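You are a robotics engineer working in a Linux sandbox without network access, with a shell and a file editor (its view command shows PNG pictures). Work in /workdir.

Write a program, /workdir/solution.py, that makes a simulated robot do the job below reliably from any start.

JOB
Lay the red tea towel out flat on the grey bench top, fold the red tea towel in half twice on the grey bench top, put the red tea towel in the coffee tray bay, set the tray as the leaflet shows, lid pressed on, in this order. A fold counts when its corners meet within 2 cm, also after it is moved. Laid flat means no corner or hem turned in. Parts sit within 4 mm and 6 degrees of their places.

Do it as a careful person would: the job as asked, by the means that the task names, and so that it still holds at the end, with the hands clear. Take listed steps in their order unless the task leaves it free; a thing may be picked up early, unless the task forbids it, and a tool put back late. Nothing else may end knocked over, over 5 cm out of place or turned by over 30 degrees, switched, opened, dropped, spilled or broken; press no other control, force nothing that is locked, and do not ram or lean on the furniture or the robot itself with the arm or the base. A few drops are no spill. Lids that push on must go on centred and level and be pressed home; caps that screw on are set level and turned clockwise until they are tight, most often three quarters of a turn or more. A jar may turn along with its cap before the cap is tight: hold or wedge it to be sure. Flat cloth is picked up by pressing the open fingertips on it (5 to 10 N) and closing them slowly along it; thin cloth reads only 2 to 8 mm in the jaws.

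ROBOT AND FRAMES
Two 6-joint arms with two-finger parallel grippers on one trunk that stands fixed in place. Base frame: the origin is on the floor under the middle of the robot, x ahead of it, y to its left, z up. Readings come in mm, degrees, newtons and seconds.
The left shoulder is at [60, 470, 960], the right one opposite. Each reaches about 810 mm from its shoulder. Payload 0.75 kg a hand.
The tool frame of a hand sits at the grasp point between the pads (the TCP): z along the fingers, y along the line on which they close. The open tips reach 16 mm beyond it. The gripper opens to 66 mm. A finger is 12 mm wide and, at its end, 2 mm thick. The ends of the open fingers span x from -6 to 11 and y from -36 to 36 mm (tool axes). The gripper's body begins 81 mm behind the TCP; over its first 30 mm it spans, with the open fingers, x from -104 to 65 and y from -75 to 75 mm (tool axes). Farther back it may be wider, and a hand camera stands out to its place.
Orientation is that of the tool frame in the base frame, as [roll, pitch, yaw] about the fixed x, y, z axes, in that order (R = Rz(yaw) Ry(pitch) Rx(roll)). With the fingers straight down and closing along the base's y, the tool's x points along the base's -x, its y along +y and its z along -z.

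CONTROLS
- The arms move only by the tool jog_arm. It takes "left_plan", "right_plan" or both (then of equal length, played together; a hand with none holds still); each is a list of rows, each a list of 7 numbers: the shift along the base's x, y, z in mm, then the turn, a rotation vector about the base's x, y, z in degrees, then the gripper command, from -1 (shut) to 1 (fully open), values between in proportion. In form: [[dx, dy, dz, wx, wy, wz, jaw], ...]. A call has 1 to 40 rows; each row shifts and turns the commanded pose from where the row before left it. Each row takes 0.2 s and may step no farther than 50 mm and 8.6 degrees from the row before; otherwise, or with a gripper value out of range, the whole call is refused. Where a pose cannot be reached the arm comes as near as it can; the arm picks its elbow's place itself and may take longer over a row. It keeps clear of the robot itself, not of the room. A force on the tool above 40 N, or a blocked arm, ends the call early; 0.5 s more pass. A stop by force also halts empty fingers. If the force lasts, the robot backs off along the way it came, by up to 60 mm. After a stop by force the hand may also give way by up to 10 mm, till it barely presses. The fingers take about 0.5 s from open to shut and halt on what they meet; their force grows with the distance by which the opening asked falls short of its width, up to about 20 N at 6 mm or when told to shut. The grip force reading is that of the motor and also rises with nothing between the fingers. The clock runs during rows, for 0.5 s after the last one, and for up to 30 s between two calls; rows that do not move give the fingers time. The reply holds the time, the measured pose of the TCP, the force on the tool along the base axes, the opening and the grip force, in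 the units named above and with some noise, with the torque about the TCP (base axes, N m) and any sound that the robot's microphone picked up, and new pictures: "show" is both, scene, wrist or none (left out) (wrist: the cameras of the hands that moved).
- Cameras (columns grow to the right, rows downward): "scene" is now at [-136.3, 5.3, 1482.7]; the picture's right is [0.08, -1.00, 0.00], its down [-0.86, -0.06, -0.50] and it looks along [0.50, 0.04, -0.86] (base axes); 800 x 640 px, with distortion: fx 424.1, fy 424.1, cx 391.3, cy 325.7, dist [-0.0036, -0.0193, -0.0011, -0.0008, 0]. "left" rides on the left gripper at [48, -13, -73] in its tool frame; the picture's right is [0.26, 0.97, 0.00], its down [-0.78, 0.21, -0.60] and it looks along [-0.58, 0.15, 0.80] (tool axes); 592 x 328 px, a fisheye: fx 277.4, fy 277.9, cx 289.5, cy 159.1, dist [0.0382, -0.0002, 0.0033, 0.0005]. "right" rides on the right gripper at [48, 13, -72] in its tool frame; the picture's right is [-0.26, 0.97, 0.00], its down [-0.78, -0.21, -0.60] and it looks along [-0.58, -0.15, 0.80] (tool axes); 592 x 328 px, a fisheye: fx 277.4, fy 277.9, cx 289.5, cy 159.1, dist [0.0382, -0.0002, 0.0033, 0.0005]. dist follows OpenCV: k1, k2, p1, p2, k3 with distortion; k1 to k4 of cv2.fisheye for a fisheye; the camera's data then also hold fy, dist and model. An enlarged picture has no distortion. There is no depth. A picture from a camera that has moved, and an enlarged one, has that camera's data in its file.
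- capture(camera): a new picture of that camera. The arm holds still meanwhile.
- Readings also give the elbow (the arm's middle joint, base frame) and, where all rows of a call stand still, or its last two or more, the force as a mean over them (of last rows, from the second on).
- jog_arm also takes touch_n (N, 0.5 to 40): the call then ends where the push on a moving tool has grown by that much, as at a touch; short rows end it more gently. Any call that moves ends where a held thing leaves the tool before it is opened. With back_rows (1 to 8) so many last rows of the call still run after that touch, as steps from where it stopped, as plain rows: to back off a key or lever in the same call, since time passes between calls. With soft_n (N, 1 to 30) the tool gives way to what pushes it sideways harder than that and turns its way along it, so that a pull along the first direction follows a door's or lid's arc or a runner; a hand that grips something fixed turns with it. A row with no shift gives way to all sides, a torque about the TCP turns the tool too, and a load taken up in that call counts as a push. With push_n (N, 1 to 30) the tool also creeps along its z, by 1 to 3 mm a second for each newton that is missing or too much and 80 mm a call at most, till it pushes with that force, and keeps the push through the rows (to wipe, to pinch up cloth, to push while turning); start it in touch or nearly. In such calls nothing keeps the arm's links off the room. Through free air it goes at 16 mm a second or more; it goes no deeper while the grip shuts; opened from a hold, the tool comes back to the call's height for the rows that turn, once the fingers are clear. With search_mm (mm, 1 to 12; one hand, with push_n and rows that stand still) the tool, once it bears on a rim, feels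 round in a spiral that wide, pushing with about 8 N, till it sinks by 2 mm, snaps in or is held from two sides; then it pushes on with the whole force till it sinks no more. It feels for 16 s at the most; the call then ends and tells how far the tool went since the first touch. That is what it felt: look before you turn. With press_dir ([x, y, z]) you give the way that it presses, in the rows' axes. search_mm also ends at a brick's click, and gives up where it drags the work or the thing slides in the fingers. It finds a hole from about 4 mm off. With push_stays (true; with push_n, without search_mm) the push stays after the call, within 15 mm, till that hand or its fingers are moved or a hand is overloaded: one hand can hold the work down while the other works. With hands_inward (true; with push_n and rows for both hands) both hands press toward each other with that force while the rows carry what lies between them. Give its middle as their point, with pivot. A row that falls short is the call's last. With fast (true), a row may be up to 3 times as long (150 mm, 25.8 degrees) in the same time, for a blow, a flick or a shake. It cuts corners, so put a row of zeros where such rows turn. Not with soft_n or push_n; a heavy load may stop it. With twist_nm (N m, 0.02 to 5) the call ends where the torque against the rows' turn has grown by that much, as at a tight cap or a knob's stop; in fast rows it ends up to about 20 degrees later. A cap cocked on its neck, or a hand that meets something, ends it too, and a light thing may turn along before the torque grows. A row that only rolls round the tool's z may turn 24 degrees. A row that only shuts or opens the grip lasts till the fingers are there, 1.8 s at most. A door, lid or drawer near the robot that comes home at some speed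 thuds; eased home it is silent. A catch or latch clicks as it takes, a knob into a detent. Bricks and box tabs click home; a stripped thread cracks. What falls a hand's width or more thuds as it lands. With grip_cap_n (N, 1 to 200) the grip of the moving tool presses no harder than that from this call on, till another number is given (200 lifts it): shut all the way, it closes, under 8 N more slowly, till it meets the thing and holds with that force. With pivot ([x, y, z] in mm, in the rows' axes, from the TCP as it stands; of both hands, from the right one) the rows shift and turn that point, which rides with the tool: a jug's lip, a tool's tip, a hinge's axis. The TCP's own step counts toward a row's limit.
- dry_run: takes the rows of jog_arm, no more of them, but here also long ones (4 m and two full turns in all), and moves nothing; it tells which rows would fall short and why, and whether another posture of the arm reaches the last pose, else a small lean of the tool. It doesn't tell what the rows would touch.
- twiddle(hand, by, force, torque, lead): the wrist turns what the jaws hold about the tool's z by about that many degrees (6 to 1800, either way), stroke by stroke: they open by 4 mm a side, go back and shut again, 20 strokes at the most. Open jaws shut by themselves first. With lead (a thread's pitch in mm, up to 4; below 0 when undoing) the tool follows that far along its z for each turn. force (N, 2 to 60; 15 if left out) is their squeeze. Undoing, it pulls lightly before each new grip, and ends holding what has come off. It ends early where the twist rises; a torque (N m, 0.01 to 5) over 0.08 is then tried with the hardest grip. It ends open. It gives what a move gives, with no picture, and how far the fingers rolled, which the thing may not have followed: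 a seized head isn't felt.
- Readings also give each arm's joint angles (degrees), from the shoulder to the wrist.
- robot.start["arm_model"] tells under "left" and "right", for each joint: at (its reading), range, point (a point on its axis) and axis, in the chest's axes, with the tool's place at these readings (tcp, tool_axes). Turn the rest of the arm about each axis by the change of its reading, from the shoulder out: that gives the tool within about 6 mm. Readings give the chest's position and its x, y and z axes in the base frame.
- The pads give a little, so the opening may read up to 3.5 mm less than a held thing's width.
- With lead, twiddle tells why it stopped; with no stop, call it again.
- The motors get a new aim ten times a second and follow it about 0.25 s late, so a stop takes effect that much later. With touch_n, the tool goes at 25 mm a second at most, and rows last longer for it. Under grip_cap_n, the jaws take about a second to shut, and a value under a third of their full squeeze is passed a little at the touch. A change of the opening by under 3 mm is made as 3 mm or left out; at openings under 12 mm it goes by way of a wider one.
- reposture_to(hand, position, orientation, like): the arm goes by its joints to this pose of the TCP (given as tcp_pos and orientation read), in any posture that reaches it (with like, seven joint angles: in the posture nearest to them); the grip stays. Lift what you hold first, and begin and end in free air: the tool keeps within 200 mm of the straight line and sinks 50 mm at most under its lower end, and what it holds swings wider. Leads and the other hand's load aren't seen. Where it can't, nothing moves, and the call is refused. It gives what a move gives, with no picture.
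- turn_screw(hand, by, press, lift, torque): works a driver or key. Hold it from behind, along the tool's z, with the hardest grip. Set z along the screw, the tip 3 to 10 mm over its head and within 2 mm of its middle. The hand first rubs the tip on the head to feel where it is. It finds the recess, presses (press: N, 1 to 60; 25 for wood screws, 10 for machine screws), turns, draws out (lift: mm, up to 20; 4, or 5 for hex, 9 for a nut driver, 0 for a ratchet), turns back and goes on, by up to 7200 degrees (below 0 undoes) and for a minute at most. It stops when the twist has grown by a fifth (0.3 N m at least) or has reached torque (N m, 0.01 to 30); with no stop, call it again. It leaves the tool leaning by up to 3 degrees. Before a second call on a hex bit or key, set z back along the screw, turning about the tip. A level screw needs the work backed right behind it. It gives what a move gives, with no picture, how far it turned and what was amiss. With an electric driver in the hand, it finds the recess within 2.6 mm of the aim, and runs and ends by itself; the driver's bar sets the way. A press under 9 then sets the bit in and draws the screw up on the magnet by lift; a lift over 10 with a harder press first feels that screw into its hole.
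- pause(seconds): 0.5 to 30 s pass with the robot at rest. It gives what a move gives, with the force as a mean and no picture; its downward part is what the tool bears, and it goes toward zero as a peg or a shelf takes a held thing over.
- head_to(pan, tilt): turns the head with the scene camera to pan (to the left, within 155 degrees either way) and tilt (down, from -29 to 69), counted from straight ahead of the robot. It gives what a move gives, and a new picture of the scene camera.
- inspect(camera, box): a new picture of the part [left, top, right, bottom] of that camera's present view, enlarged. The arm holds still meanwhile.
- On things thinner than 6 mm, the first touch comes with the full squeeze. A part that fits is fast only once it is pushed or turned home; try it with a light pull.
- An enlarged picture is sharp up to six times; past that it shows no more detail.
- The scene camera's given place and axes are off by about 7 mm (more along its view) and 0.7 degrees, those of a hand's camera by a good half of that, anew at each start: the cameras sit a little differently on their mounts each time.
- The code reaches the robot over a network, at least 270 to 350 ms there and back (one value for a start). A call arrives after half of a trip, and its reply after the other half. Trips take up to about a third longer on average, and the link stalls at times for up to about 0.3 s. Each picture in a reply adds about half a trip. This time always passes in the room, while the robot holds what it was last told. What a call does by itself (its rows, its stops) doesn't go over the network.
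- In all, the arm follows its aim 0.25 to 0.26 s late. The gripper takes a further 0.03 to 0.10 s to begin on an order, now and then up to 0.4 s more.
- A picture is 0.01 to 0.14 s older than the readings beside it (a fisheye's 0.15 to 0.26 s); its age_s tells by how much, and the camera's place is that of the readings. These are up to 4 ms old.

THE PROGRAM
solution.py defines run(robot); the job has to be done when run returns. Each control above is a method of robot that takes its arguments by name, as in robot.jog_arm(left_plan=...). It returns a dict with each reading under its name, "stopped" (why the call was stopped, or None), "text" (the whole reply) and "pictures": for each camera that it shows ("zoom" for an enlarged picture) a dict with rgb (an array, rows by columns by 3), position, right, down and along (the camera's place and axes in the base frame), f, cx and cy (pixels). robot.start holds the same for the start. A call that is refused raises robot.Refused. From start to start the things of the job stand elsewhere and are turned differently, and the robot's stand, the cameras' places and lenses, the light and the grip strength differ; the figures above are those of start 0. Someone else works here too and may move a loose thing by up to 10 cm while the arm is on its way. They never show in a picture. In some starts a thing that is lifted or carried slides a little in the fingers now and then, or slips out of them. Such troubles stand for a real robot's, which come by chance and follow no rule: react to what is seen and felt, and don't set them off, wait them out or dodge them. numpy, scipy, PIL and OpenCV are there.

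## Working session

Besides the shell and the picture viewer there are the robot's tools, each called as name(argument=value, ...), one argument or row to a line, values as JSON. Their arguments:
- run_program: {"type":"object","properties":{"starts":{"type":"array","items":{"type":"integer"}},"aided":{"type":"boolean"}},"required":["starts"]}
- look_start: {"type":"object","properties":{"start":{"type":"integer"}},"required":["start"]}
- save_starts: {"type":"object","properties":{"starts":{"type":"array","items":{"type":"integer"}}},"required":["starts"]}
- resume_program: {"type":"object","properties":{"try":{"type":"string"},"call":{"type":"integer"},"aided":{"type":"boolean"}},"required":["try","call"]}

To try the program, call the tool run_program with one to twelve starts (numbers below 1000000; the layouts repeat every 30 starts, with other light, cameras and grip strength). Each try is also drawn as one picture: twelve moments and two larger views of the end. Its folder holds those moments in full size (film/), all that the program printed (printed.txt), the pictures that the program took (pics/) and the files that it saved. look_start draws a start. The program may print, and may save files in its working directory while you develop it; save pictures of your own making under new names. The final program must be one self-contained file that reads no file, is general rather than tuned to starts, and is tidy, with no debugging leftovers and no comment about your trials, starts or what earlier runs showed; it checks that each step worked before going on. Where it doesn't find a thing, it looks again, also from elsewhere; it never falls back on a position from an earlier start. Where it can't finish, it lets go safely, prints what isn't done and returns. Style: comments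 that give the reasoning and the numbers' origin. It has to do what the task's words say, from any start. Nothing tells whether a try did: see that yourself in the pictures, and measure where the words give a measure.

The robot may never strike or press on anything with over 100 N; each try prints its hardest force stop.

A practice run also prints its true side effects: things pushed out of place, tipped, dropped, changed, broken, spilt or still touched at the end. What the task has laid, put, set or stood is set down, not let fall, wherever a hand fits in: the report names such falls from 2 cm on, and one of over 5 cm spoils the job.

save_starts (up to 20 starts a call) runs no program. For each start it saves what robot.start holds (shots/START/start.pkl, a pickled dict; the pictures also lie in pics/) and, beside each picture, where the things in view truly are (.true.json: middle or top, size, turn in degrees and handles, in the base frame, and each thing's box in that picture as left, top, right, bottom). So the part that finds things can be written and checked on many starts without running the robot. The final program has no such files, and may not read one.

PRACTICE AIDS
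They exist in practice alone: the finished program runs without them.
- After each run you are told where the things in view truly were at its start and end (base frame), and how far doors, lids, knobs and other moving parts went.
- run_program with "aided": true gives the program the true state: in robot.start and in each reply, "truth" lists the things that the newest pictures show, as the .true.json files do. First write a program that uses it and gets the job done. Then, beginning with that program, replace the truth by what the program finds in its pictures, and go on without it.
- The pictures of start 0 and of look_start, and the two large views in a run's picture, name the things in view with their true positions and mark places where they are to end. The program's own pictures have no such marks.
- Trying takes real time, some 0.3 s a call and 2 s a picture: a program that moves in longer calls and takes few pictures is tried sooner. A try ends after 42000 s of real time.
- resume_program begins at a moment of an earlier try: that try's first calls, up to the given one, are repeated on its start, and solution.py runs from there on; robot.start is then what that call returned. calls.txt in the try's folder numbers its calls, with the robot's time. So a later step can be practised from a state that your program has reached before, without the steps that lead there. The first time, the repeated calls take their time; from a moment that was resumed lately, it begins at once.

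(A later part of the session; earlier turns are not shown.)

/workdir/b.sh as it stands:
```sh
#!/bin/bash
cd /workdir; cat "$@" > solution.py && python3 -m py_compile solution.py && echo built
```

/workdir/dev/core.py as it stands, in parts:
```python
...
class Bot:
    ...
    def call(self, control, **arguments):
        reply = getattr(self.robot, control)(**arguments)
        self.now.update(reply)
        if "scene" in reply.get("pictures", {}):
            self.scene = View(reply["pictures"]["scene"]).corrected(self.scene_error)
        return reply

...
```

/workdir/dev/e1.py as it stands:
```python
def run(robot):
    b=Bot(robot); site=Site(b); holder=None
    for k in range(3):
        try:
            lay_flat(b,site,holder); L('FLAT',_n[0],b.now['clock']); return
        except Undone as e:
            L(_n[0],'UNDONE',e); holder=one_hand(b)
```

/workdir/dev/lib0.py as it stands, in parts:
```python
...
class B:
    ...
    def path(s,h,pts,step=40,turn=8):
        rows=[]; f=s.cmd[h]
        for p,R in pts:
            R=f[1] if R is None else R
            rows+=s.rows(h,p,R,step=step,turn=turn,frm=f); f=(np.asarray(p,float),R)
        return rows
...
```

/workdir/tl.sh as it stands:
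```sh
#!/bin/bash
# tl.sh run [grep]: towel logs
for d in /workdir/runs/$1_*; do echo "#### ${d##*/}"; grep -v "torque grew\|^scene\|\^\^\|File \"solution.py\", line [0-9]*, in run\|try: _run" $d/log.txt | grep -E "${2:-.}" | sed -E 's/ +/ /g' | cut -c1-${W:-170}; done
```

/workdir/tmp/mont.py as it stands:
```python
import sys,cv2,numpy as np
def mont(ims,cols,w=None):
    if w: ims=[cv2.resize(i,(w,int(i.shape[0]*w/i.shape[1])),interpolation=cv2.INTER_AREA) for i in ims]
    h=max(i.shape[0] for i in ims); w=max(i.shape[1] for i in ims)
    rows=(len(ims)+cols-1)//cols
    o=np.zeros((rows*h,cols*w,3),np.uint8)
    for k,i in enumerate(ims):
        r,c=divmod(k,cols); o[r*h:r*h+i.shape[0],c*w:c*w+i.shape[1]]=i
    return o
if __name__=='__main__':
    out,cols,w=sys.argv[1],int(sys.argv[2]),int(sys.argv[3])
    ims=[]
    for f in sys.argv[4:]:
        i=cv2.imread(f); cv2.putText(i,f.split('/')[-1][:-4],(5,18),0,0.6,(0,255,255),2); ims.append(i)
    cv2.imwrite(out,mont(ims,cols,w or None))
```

run_program(
  starts=[1,0,7,4,9,13],
  aided=true,
)

```text
start 1: the program ran to its end; ended at 363 s after 192 calls; force stops 0; side effects: none; picture: runs/087_start1/film.png
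truly, at the start (base frame, mm): red tea towel middle [506.0, 326.0, 760.0], its own corners [[509.0, 397.0, 745.0], [605.0, 336.0, 757.0], [520.0, 271.0, 787.0], [401.0, 370.0, 741.0]], 27% lying open; grey bench top top [675.0, 10.0, 740.0], turned -90.0 degrees; coffee tray bay top [495.0, -17.0, 745.0], turned -90.0 degrees; espresso cup middle [366.0, -399.0, 777.0], turned -55.0 degrees; espresso cup middle [449.0, -348.0, 777.0], turned -90.0 degrees; espresso cup middle [624.0, -481.0, 774.0], turned -118.0 degrees; espresso cup middle [449.0, -432.0, 777.0], turned -90.0 degrees; sugar pot middle [522.0, -352.0, 779.0], turned 76.0 degrees; milk flask middle [631.0, -339.0, 786.0], turned -46.0 degrees; sugar pot lid middle [533.0, -432.0, 762.0], turned -90.0 degrees; coffee tray middle [495.0, -100.0, 755.0], turned -90.0 degrees; crockery board middle [485.0, -390.0, 744.0], turned -90.0 degrees
truly, at the end (base frame, mm): red tea towel middle [430.0, 4.0, 741.0], its own corners [[581.0, 196.0, 741.0], [579.0, -195.0, 742.0], [282.0, -192.0, 741.0], [285.0, 199.0, 741.0]], 100% lying open; grey bench top top [675.0, 10.0, 740.0], turned -90.0 degrees; coffee tray bay top [487.0, 516.0, 745.0], turned -92.0 degrees; espresso cup middle [366.0, -399.0, 777.0], turned -55.0 degrees; espresso cup middle [449.0, -348.0, 777.0], turned -90.0 degrees; espresso cup middle [624.0, -481.0, 774.0], turned -118.0 degrees; espresso cup middle [449.0, -432.0, 777.0], turned -90.0 degrees; sugar pot middle [522.0, -352.0, 779.0], turned 76.0 degrees; milk flask middle [631.0, -339.0, 786.0], turned -46.0 degrees; sugar pot lid middle [533.0, -432.0, 762.0], turned -90.0 degrees; coffee tray middle [484.0, 432.0, 755.0], turned -92.0 degrees
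truly, parts that move: brown carton back bottom flap turns from 90 (shut) to 0 (open) degrees: 0 at the start, 0 to 0 on the way, 0 at the end; brown carton left bottom flap turns from 90 (shut) to 0 (open) degrees: 0 at the start, 0 to 0 on the way, 0 at the end; brown carton front bottom flap turns from 90 (shut) to 0 (open) degrees: 0 at the start, 0 to 0 on the way, 0 at the end; brown carton right bottom flap turns from 90 (shut) to 0 (open) degrees: -0 at the start, -0 to -0 on the way, -0 at the end

start 0: the program ran to its end; ended at 267 s after 136 calls; force stops 0; side effects: none; picture: runs/087_start0/film.png
truly, at the start (base frame, mm): red tea towel middle [454.0, 464.0, 760.0], its own corners [[468.0, 531.0, 741.0], [540.0, 422.0, 748.0], [477.0, 410.0, 784.0], [369.0, 550.0, 741.0]], 27% lying open; grey bench top top [625.0, 160.0, 740.0], turned -90.0 degrees; coffee tray bay top [445.0, 133.0, 745.0], turned -90.0 degrees; espresso cup middle [314.0, -205.0, 777.0], turned -88.0 degrees; espresso cup middle [398.0, -202.0, 777.0], turned -88.0 degrees; espresso cup middle [584.0, -310.0, 777.0], turned 0.0 degrees; espresso cup middle [396.0, -332.0, 775.0], turned -52.0 degrees; sugar pot middle [482.0, -199.0, 779.0], turned -88.0 degrees; milk flask middle [617.0, -209.0, 782.0], turned -23.0 degrees; sugar pot lid middle [485.0, -283.0, 762.0], turned -88.0 degrees; coffee tray middle [445.0, 50.0, 755.0], turned -90.0 degrees
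truly, at the end (base frame, mm): red tea towel middle [439.0, 80.0, 741.0], its own corners [[580.0, 278.0, 741.0], [594.0, -106.0, 749.0], [302.0, -115.0, 741.0], [283.0, 275.0, 741.0]], 98% lying open; grey bench top top [625.0, 160.0, 740.0], turned -90.0 degrees; coffee tray bay top [439.0, 674.0, 745.0], turned -97.0 degrees; espresso cup middle [314.0, -205.0, 777.0], turned -88.0 degrees; espresso cup middle [398.0, -202.0, 777.0], turned -88.0 degrees; espresso cup middle [584.0, -310.0, 777.0], turned 0.0 degrees; espresso cup middle [396.0, -332.0, 775.0], turned -52.0 degrees; sugar pot middle [482.0, -199.0, 779.0], turned -88.0 degrees; milk flask middle [617.0, -209.0, 782.0], turned -23.0 degrees; sugar pot lid middle [485.0, -283.0, 762.0], turned -88.0 degrees; coffee tray middle [429.0, 591.0, 755.0], turned -97.0 degrees

start 7: the program ran to its end; ended at 249 s after 124 calls; force stops 0; side effects: none; picture: runs/087_start7/film.png
truly, at the start (base frame, mm): red tea towel middle [429.0, 237.0, 763.0], its own corners [[457.0, 295.0, 756.0], [516.0, 193.0, 782.0], [414.0, 199.0, 805.0], [359.0, 314.0, 742.0]], 23% lying open; grey bench top top [575.0, -40.0, 740.0], turned -90.0 degrees; coffee tray bay top [395.0, -67.0, 745.0], turned -90.0 degrees; espresso cup middle [289.0, -430.0, 777.0], turned 126.0 degrees; espresso cup middle [364.0, -399.0, 777.0], turned -88.0 degrees; espresso cup middle [298.0, -531.0, 774.0], turned -76.0 degrees; espresso cup middle [387.0, -483.0, 777.0], turned -109.0 degrees; sugar pot middle [448.0, -396.0, 779.0], turned -88.0 degrees; milk flask middle [529.0, -394.0, 786.0], turned -88.0 degrees; sugar pot lid middle [487.0, -486.0, 762.0], turned 32.0 degrees; coffee tray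 middle [395.0, -150.0, 755.0], turned -90.0 degrees; crockery board middle [401.0, -440.0, 744.0], turned -88.0 degrees; leaflet middle [708.0, -238.0, 873.0], turned -91.0 degrees
truly, at the end (base frame, mm): red tea towel middle [427.0, -22.0, 741.0], its own corners [[295.0, -223.0, 748.0], [271.0, 168.0, 741.0], [564.0, 178.0, 741.0], [586.0, -211.0, 747.0]], 99% lying open; grey bench top top [575.0, -40.0, 740.0], turned -90.0 degrees; coffee tray bay top [412.0, 471.0, 745.0], turned -84.0 degrees; espresso cup middle [289.0, -430.0, 777.0], turned 126.0 degrees; espresso cup middle [364.0, -399.0, 777.0], turned -88.0 degrees; espresso cup middle [298.0, -531.0, 774.0], turned -76.0 degrees; espresso cup middle [387.0, -483.0, 777.0], turned -109.0 degrees; sugar pot middle [448.0, -396.0, 779.0], turned -88.0 degrees; milk flask middle [529.0, -394.0, 786.0], turned -88.0 degrees; sugar pot lid middle [487.0, -486.0, 762.0], turned 32.0 degrees; crockery board middle [401.0, -440.0, 744.0], turned -88.0 degrees; coffee tray middle [420.0, 388.0, 755.0], turned -84.0 degrees

start 4: the program ran to its end; ended at 410 s after 214 calls; force stops 0; side effects: none; picture: runs/087_start4/film.png
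truly, at the start (base frame, mm): red tea towel middle [457.0, 397.0, 759.0], its own corners [[452.0, 465.0, 741.0], [556.0, 372.0, 765.0], [495.0, 297.0, 768.0], [366.0, 450.0, 743.0]], 29% lying open; grey bench top top [625.0, 110.0, 740.0], turned -90.0 degrees; coffee tray bay top [445.0, 83.0, 745.0], turned -90.0 degrees; espresso cup middle [327.0, -249.0, 777.0], turned -89.0 degrees; espresso cup middle [411.0, -247.0, 777.0], turned -89.0 degrees; espresso cup middle [383.0, -381.0, 774.0], turned 131.0 degrees; espresso cup middle [594.0, -331.0, 777.0], turned 117.0 degrees; sugar pot middle [495.0, -246.0, 779.0], turned -89.0 degrees; milk flask middle [600.0, -241.0, 786.0], turned -24.0 degrees; sugar pot lid middle [496.0, -330.0, 762.0], turned -89.0 degrees; coffee tray middle [445.0, 0.0, 755.0], turned -90.0 degrees; crockery board middle [447.0, -289.0, 744.0], turned -89.0 degrees
truly, at the end (base frame, mm): red tea towel middle [439.0, 19.0, 741.0], its own corners [[576.0, 226.0, 744.0], [599.0, -166.0, 743.0], [303.0, -187.0, 741.0], [280.0, 209.0, 741.0]], 100% lying open; grey bench top top [625.0, 110.0, 740.0], turned -90.0 degrees; coffee tray bay top [446.0, 634.0, 745.0], turned -92.0 degrees; espresso cup middle [327.0, -249.0, 777.0], turned -89.0 degrees; espresso cup middle [411.0, -247.0, 777.0], turned -89.0 degrees; espresso cup middle [383.0, -381.0, 774.0], turned 131.0 degrees; espresso cup middle [594.0, -331.0, 777.0], turned 117.0 degrees; sugar pot middle [495.0, -246.0, 779.0], turned -89.0 degrees; milk flask middle [600.0, -241.0, 786.0], turned -24.0 degrees; sugar pot lid middle [496.0, -330.0, 762.0], turned -89.0 degrees; coffee tray middle [443.0, 551.0, 755.0], turned -92.0 degrees

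start 9: the program ran to its end; ended at 268 s after 142 calls; force stops 0; side effects: none; picture: runs/087_start9/film.png
truly, at the start (base frame, mm): red tea towel middle [477.0, 296.0, 763.0], its own corners [[499.0, 344.0, 741.0], [571.0, 237.0, 761.0], [451.0, 289.0, 802.0], [436.0, 391.0, 741.0]], 27% lying open; grey bench top top [625.0, 10.0, 740.0], turned -90.0 degrees; coffee tray bay top [445.0, -17.0, 745.0], turned -90.0 degrees; espresso cup middle [315.0, -348.0, 777.0], turned -90.0 degrees; espresso cup middle [399.0, -348.0, 777.0], turned -90.0 degrees; espresso cup middle [323.0, -441.0, 777.0], turned -73.0 degrees; espresso cup middle [447.0, -428.0, 777.0], turned 95.0 degrees; sugar pot middle [483.0, -348.0, 779.0], turned -90.0 degrees; milk flask middle [546.0, -363.0, 786.0], turned 88.0 degrees; sugar pot lid middle [545.0, -440.0, 762.0], turned -10.0 degrees; coffee tray middle [445.0, -100.0, 755.0], turned -90.0 degrees; crockery board middle [435.0, -390.0, 744.0], turned -90.0 degrees
truly, at the end (base frame, mm): red tea towel middle [442.0, -2.0, 741.0], its own corners [[571.0, 203.0, 741.0], [606.0, -184.0, 741.0], [315.0, -208.0, 741.0], [276.0, 184.0, 742.0]], 99% lying open; grey bench top top [625.0, 10.0, 740.0], turned -90.0 degrees; coffee tray bay top [449.0, 530.0, 745.0], turned -91.0 degrees; espresso cup middle [315.0, -348.0, 777.0], turned -90.0 degrees; espresso cup middle [399.0, -348.0, 777.0], turned -90.0 degrees; espresso cup middle [323.0, -441.0, 777.0], turned -73.0 degrees; espresso cup middle [447.0, -428.0, 777.0], turned 95.0 degrees; sugar pot middle [483.0, -348.0, 779.0], turned -90.0 degrees; milk flask middle [546.0, -363.0, 786.0], turned 88.0 degrees; sugar pot lid middle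 [545.0, -440.0, 762.0], turned -10.0 degrees; coffee tray middle [447.0, 446.0, 755.0], turned -91.0 degrees; crockery board middle [435.0, -390.0, 744.0], turned -90.0 degrees

start 13: the program ran to its end; ended at 884 s after 449 calls; force stops 0; side effects: none; picture: runs/087_start13/film.png
truly, at the start (base frame, mm): red tea towel middle [395.0, 299.0, 761.0], its own corners [[399.0, 365.0, 741.0], [497.0, 290.0, 760.0], [428.0, 177.0, 741.0], [333.0, 362.0, 742.0]], 28% lying open; grey bench top top [575.0, 60.0, 740.0], turned -90.0 degrees; coffee tray bay top [395.0, 33.0, 745.0], turned -90.0 degrees; espresso cup middle [268.0, -304.0, 777.0], turned -90.0 degrees; espresso cup middle [352.0, -304.0, 777.0], turned -90.0 degrees; espresso cup middle [267.0, -388.0, 777.0], turned -90.0 degrees; espresso cup middle [540.0, -391.0, 777.0], turned 71.0 degrees; sugar pot middle [436.0, -305.0, 779.0], turned -90.0 degrees; milk flask middle [550.0, -304.0, 786.0], turned 107.0 degrees; sugar pot lid middle [370.0, -379.0, 762.0], turned -8.0 degrees; coffee tray middle [395.0, -50.0, 755.0], turned -90.0 degrees
truly, at the end (base frame, mm): red tea towel middle [433.0, -4.0, 741.0], its own corners [[578.0, 195.0, 741.0], [587.0, -197.0, 747.0], [292.0, -205.0, 741.0], [279.0, 189.0, 741.0]], 100% lying open; grey bench top top [575.0, 60.0, 740.0], turned -90.0 degrees; coffee tray bay top [398.0, 582.0, 745.0], turned -90.0 degrees; espresso cup middle [268.0, -304.0, 777.0], turned -90.0 degrees; espresso cup middle [352.0, -304.0, 777.0], turned -90.0 degrees; espresso cup middle [267.0, -388.0, 777.0], turned -90.0 degrees; espresso cup middle [540.0, -391.0, 777.0], turned 71.0 degrees; sugar pot middle [436.0, -305.0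, 779.0], turned -90.0 degrees; milk flask middle [550.0, -304.0, 786.0], turned 107.0 degrees; sugar pot lid middle [370.0, -379.0, 762.0], turned -8.0 degrees; coffee tray middle [398.0, 498.0, 755.0], turned -90.0 degrees
```

```bash
cd /workdir && ./tl.sh 087 | grep -v "shift \[0. 0.\]\|^site\|tray\|catch.*w [1-9]"
```

```text
#### 087_start0
18 pinched [0.0] [(0.0, 14.3)]
35 pinched [2.7] [(2.6, 3.0)]
99 DIAGONAL 180.3
105 TRIANGLE
107 triangle t=200 321,201,1 545,-108,50 358,58,1 542,363,42 top 53 open 0.54
 tip [315.4 199.7] ang 91 blunt 2 d 369 shows 1.00
 tip [351.8 56.8] ang 91 blunt 2 d 344 shows 0.38
 l shift [ 4.2 -5.6] [-0.6 0.8] level -0.8 z 743 off [ 0.2 -1. 0.3]
122 pinched [2.2] [(1.9, 5.9)]
123 LONG HEM
136 SHEET t=265 580,278,1 594,-106,9 302,-115,1 283,275,1 top 9 open 0.98
 sides short [ 1. 3.7 -5.7 -6.7] blunt [2.2 1.9 0.9 3.6] ang [89. 91. 92. 89.] area 1.004 4
FLAT 136 265.4
#### 087_start1
19 pinched [2.6] [(2.2, 4.9)]
44 catch r z0 1104 [ 308.8 71.8 1168.8] k 4 miss 12.8 len 312 w 0.0 true d [ 87. 185. 296. 341.] 77.0
103 catch l z0 1055 [ 322.5 -3.3 1055.8] k 3 miss 8.8 len 428 w 0.7 true d [ 43. 196. 397. 447.] 45.0
103 DIAGONAL 178.9
109 TRIANGLE
111 triangle t=198 452,114,1 549,-200,66 374,-127,1 493,241,1 top 66 open 0.52
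 tip [ 367.6 -130.3] ang 90 blunt 1 d 393 shows 0.99
 r shift [ 6. 23.4] [-2.1 2.9] level 4.8 z 740 off [ 0. -0.4 -0.2]
127 pinched [1.9] [(1.9, 32.7)]
128 LONG HEM
141 SHEET t=264 388,226,1 301,-161,1 589,-213,9 496,166,2 top 20 open 0.82
 sides short [ -1.1 -2. 92. -17.4] blunt [ 1.2 0.3 6.9 10.4] ang [93. 96. 98. 62.] area 0.846 4
 l shift [6.1 2.5] [-1.3 -0.7] level 3.8 z 741 off [0.4 0.5 0. ]
 r shift [7.1 8.5] [-2.8 1.7] level 4.1 z 740 off [ 0.7 -0.8 -0.8]
164 pinched [0.0, 3.7] [(0.0, 0.2), (1.5, 33.3)]
 l shift [-3.2 -3.3] [ 0.4 -2.2] level 3.5 z 742 off [ 0.5 -0.3 0.1]
178 pinched [1.9] [(1.9, 33.0)]
179 NEAR HEM
192 SHEET t=362 581,196,1 579,-195,2 282,-192,1 285,199,1 top 5 open 1.00
 sides short [ 3.7 2.7 -6.5 -4. ] blunt [2.3 1.8 3.2 0.2] ang [91. 95. 88. 90.] area 1.008 4
FLAT 192 361.8
#### 087_start13
18 pinched [7.5] [(4.6, 22.4)]
80 DIAGONAL 150.8
86 TRIANGLE
88 triangle t=170 426,-86,1 536,270,49 348,123,1 515,-184,83 top 83 open 0.50
 tip [365.1 134.4] ang 91 blunt 1 d 368 shows 0.96
 l shift [-10.8 -29. ] [-5.1 -3.2] level 3.1 z 741 off [ 0.8 -0.6 -0.1]
104 pinched [10.3] [(2.5, 4.1)]
105 LONG HEM
118 SHEET t=240 503,-89,1 303,104,1 573,214,2 492,-145,24 top 32 open 0.63
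 sides short [121.3 -6.1 -24.4 82.3] blunt [ 3.7 6.7 16. 10. ] ang [ 82. 138. 57. 74.] area 0.680 4
118 UNDONE the near hem does not lie free
141 pinched [2.2] [(2.2, 13.5)]
194 DIAGONAL 372.4
200 TRIANGLE
202 triangle t=392 397,-65,2 539,275,41 513,146,10 523,-207,72 top 72 open 0.38
 tip [412.4 -56.3] ang 91 blunt 2 d 331 shows 1.00
 r shift [-20.2 27.9] [-10.1 13.9] level 5.0 z 739 off [-0.2 -0.7 -0.3]
218 pinched [3.1] [(2.5, 3.3)]
219 LONG HEM
232 SHEET t=461 569,-182,1 617,181,29 409,51,17 278,-121,1 top 45 open 0.78
 sides short [123.3 23. -15.5 -9.8] blunt [2.2 1.2 5.7 3.8] ang [124. 88. 65. 92.] area 0.820 4
232 UNDONE the near hem does not lie free
255 pinched [2.4] [(2.4, 4.8)]
356 DIAGONAL 687.5
362 TRIANGLE
364 triangle t=706 434,108,2 530,-215,34 321,-36,1 546,279,9 top 44 open 0.59
 tip [339.1 -28.4] ang 94 blunt 2 d 344 shows 1.00
 r shift [ -9.5 -12.9] [1.2 1.6] level 7.1 z 739 off [-1.2 -0.1 -2.2]
382 pinched [10.9] [(1.9, 6.8)]
383 LONG HEM
396 SHEET t=780 369,229,6 281,-153,1 501,-193,3 539,184,10 top 18 open 0.85
 sides short [-1.8 0.2 44.5 28.6] blunt [3.8 1.6 2.2 1.7] ang [89. 88. 79. 88.] area 0.871 4
 l shift [-18.4 -12.7] [-0.7 -2.9] level 3.5 z 741 off [0. 0.6 0. ]
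 r shift [ -9.5 -19.5] [-0.3 3.1] level 4.9 z 739 off [-0.2 0.9 -0.3]
 STOP 420 stopped in row 5 (right hand): the held thing left the tool; the commanded pose is now the measured 
420 pinched [12.3, 6.0] [(1.9, 21.6), (0.0, 17.1)]
 r shift [-6.6 -1.8] [-1.1 4.3] level 4.2 z 739 off [-0. -0. -0.6]
435 pinched [2.1] [(2.2, 21.7)]
436 NEAR HEM
449 SHEET t=883 578,195,1 587,-197,7 292,-205,1 279,189,1 top 7 open 1.00
 sides short [ -0.9 1.7 -10.5 -6.6] blunt [1. 2.7 1.6 1.8] ang [93. 93. 86. 86.] area 1.022 4
FLAT 449 882.6
#### 087_start4
21 pinched [2.4] [(2.4, 11.1)]
85 DIAGONAL 155.1
91 TRIANGLE
93 triangle t=174 385,183,1 538,-164,36 396,32,1 546,325,33 top 48 open 0.43
 tip [398.5 192. ] ang 92 blunt 1 d 357 shows 0.99
 tip [410.8 41.6] ang 91 blunt 1 d 288 shows 0.43
 l shift [ -9.6 -18. ] [-0.1 -2.3] level 3.3 z 742 off [ 0.5 -1.9 1.6]
111 pinched [1.6] [(1.6, 14.0)]
112 LONG HEM
 STOP 114 stopped in row 6 (left hand): the held thing left the tool; the commanded pose is now the measured o
 widths [0.0, 1.9]
114 UNDONE the towel left the fingers
139 catch l z0 1045 [ 326.3 -2.3 1049.1] k 3 miss 5.5 len 431 w 0.0 true d [ 16. 251. 375. 454.] 38.0
160 DIAGONAL 293.3
166 TRIANGLE
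168 triangle t=312 363,168,1 541,-161,40 444,35,1 529,332,57 top 60 open 0.51
 tip [376.9 176.5] ang 92 blunt 0 d 352 shows 0.98
 l shift [ -6. -45.] [-13.7 -10. ] level 3.6 z 741 off [-1.5 -0.1 -1.2]
 STOP 186 stopped in row 5 (left hand): the held thing left the tool; the commanded pose is now the measured o
186 pinched [4.4] [(0.0, 25.6)]
 l shift [0.1 6.5] [-1.7 -2.7] level 3.3 z 741 off [ 0.8 -1.2 0.3]
200 pinched [2.5] [(2.5, 7.2)]
201 LONG HEM
214 SHEET t=409 576,226,4 599,-166,3 303,-187,1 280,209,1 top 5 open 1.00
 sides short [ -2.6 -4.6 -12.2 -8. ] blunt [2.1 1.2 1.5 3.2] ang [88. 92. 86. 88.] area 1.034 4
FLAT 214 408.8
#### 087_start7
19 pinched [9.9] [(7.6, 18.9)]
86 DIAGONAL 159.8
92 TRIANGLE
94 triangle t=179 343,-98,8 544,214,44 350,62,2 530,-249,53 top 55 open 0.53
 tip [352.5 58.2] ang 92 blunt 1 d 352 shows 1.00
 tip [ 347.6 -102.4] ang 95 blunt 3 d 356 shows 0.56
 l shift [ 2.4 10.5] [ 1.7 -2.5] level 4.9 z 737 off [ 0.6 0.2 -0.6]
110 pinched [6.4] [(1.6, 25.5)]
111 LONG HEM
124 SHEET t=248 295,-223,8 271,168,1 564,178,1 586,-211,7 top 8 open 0.99
 sides short [-2.2 4.9 -4.9 -7.8] blunt [3.3 2.2 1.1 2. ] ang [87. 93. 95. 84.] area 1.007 4
FLAT 124 247.8
#### 087_start9
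19 pinched [7.4] [(3.0, 25.3)]
91 DIAGONAL 156.9
97 TRIANGLE
99 triangle t=176 317,78,1 528,-229,57 370,-61,1 545,240,33 top 60 open 0.56
 tip [317.1 81.9] ang 91 blunt 2 d 374 shows 1.00
 tip [377.1 -63.4] ang 111 blunt 9 d 324 shows 0.27
 l shift [-0.6 0.8] [ 2.5 -1.8] level 2.8 z 739 off [ 0.1 0.6 -0.3]
 STOP 115 stopped in row 5 (left hand): the held thing left the tool; the commanded pose is now the measured o
115 pinched [1.6] [(0.0, 21.5)]
 l shift [7.8 4.5] [0. 0.] level 2.8 z 739 off [-0.5 -1.2 -0.1]
128 pinched [1.8] [(1.8, 18.6)]
129 LONG HEM
142 SHEET t=267 571,203,1 606,-184,1 315,-208,1 276,184,2 top 5 open 0.99
 sides short [ 0.4 3.1 -8.9 0.1] blunt [2.7 1. 2.1 2. ] ang [89. 93. 89. 97.] area 1.008 4
FLAT 142 266.9
```

```bash
cd /workdir
cat > tmp/cp.py <<'EOF'
# cp.py out cols width run_start:call[:call...] -> montage of the pictures taken by those calls (capture/inspect order)
import sys,glob,re,os,subprocess
fs=[]
for a in sys.argv[3:]:
    d,*cs=a.split(':'); d='/workdir/runs/'+d
    calls=[l.split() for l in open(d+'/calls.txt')]
    shots=[int(c[0]) for c in calls if c[3] in('capture','inspect','head_to')]
    pics=[p for p in sorted(glob.glob(d+'/pics/*.png'),key=lambda p:int(os.path.basename(p).split('_')[0])) if not os.path.basename(p).startswith('000')]
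    off=len(shots)-len(pics)
    for c in cs:
        k=min(range(len(shots)),key=lambda i:abs(shots[i]-int(c)))-off
        fs.append(pics[k])
subprocess.run(['python3','/workdir/tmp/mont.py','/workdir/tmp/m.png',sys.argv[1],sys.argv[2]]+fs)
EOF
sed -n 100,117p runs/087_start9/calls.txt | tr '\n' ';'; python3 tmp/cp.py 4 400 087_start9:110:114:116:129 087_start4:181:185:187:112 087_start13:411:419:422:421 087_start1:156:162:165:166
```

```text
100 178.7 s jog_arm;101 180.6 s jog_arm;102 185.0 s jog_arm;103 193.5 s jog_arm;104 193.8 s capture;105 194.3 s capture;106 196.1 s jog_arm;107 198.1 s jog_arm;108 202.3 s jog_arm;109 204.2 s jog_arm;110 204.5 s capture;111 205.9 s jog_arm;112 207.2 s jog_arm;113 211.5 s jog_arm;114 211.8 s capture;115 214.4 s jog_arm;116 214.7 s capture;117 218.1 s jog_arm;
```

View /workdir/tmp/m.png

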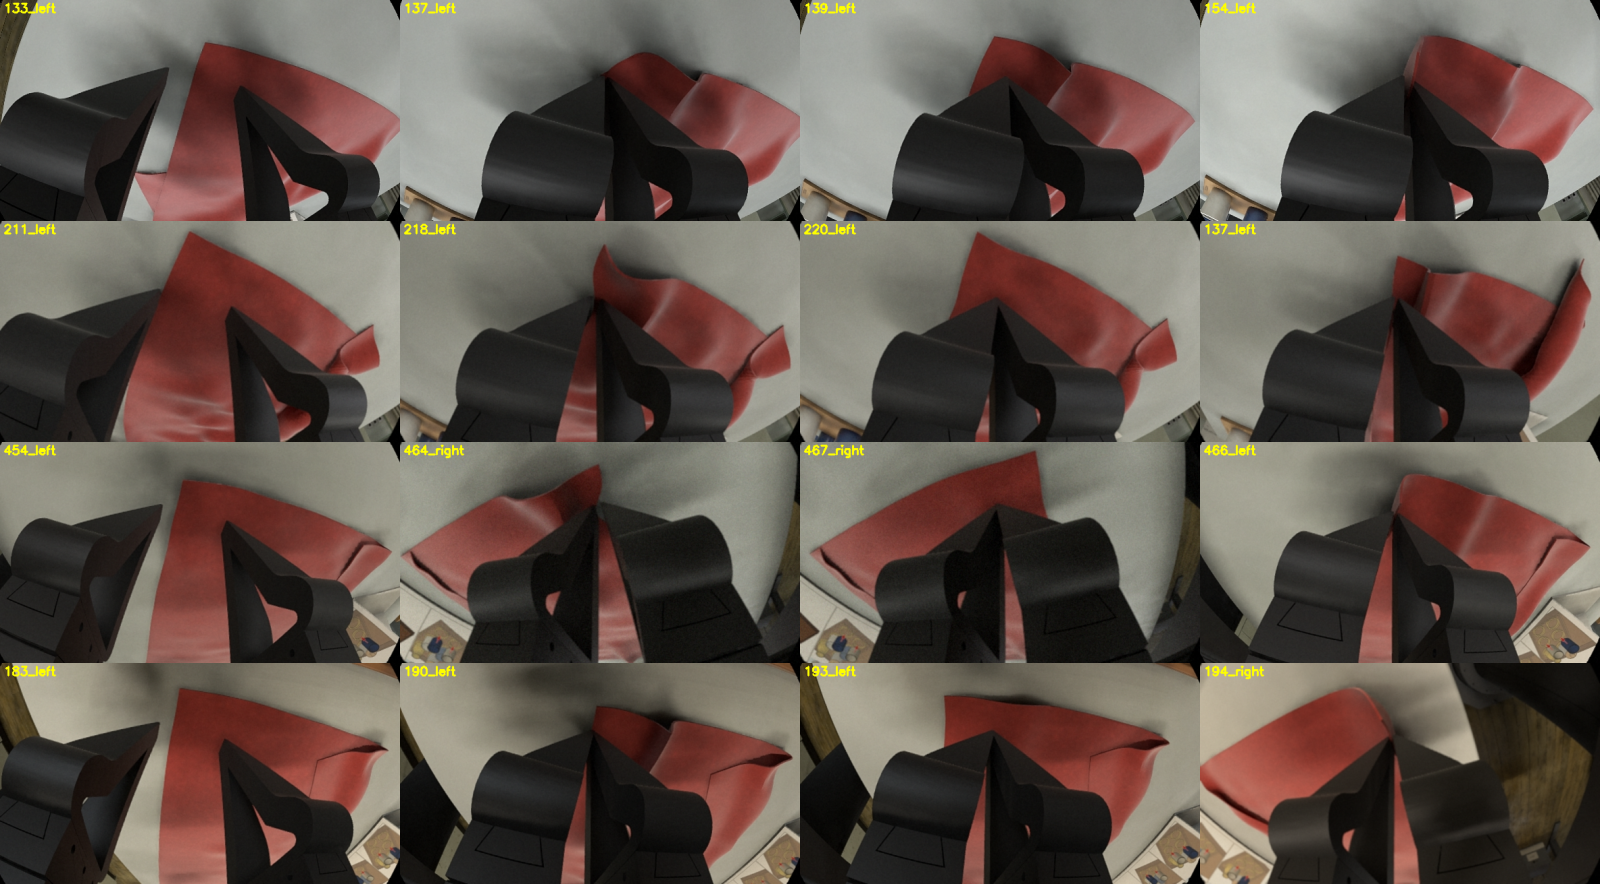

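```bash
cd /workdir; ls; wc -l *.py dev/*.py; cat bt.sh tl.sh cl.sh; cat core.py
```

```text
__pycache__
b.sh
be.sh
bt.sh
bx.sh
cl.sh
dev
last.sh
pics
runs
shots
show.sh
solution.py
start0
tl.sh
tmp
z.sh
  1570 solution.py
   200 dev/cloth.py
   369 dev/core.py
   311 dev/crock.py
    40 dev/dbg.py
     6 dev/e.py
     7 dev/e1.py
    13 dev/e_play.py
    10 dev/e_x.py
   150 dev/fit.py
   155 dev/lay.py
   163 dev/lib0.py
    86 dev/pinch.py
   159 dev/see.py
   214 dev/spread.py
   115 dev/things.py
   169 dev/towel.py
   150 dev/towel_old.py
    46 dev/vis.py
     5 dev/wrap.py
  3938 total
cd /workdir; ./b.sh dev/core.py dev/fit.py dev/things.py dev/see.py dev/cloth.py dev/spread.py $(ls dev/fold.py 2>/dev/null) dev/crock.py dev/dbg.py dev/${1:-e1}.py dev/wrap.py
#!/bin/bash
# tl.sh run [grep]: towel logs
for d in /workdir/runs/$1_*; do echo "#### ${d##*/}"; grep -v "torque grew\|^scene\|\^\^\|File \"solution.py\", line [0-9]*, in run\|try: _run" $d/log.txt | grep -E "${2:-.}" | sed -E 's/ +/ /g' | cut -c1-${W:-170}; done
#!/bin/bash
# cl.sh run: very compact crockery log
for d in /workdir/runs/$1_*; do echo "#### ${d##*/}"; python3 - $d/log.txt <<'PY'
import sys,re
out=''
for l in open(sys.argv[1]):
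    if '=====' in l: out+='\n' if len(out.split('\n')[-1])>110 else ' | '; out+=l.split('=====')[0].strip()[:-1].replace(' cup','').replace(' cu','')+':'
    elif m:=re.search(r'down (\S+)',l): out+=' d'+m[1]
    elif m:=re.search(r'sight (\S+)',l): out+=(' s'+m[1]) if float(m[1])<.2 else ''
    elif re.search('VAIN|LOST|SWEEP|FAILED|DONE|press|STOP|sound|reach|Error|File|name',l): out+=' '+re.sub(' +',' ',l.strip())[:90]
print(out)
PY
donecat: core.py: No such file or directory
```

```bash
cd /workdir; cat see.py
```

```text
cat: see.py: No such file or directory
```

```bash
cd /workdir; cat cloth.py
```

```text
cat: cloth.py: No such file or directory
```

```bash
cd /workdir; cat spread.py; cat dbg.py dev/e1.py dev/wrap.py
```

```text
def run(robot):
    b=Bot(robot); site=Site(b); holder=None
    for k in range(3):
        try:
            lay_flat(b,site,holder); L('FLAT',_n[0],b.now['clock']); return
        except Undone as e:
            L(_n[0],'UNDONE',e); holder=one_hand(b)
_run=run
def run(robot):
    try: _run(robot)
    except Exception:
        import traceback; L(traceback.format_exc()[-900:])cat: spread.py: No such file or directory
cat: dbg.py: No such file or directory
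```

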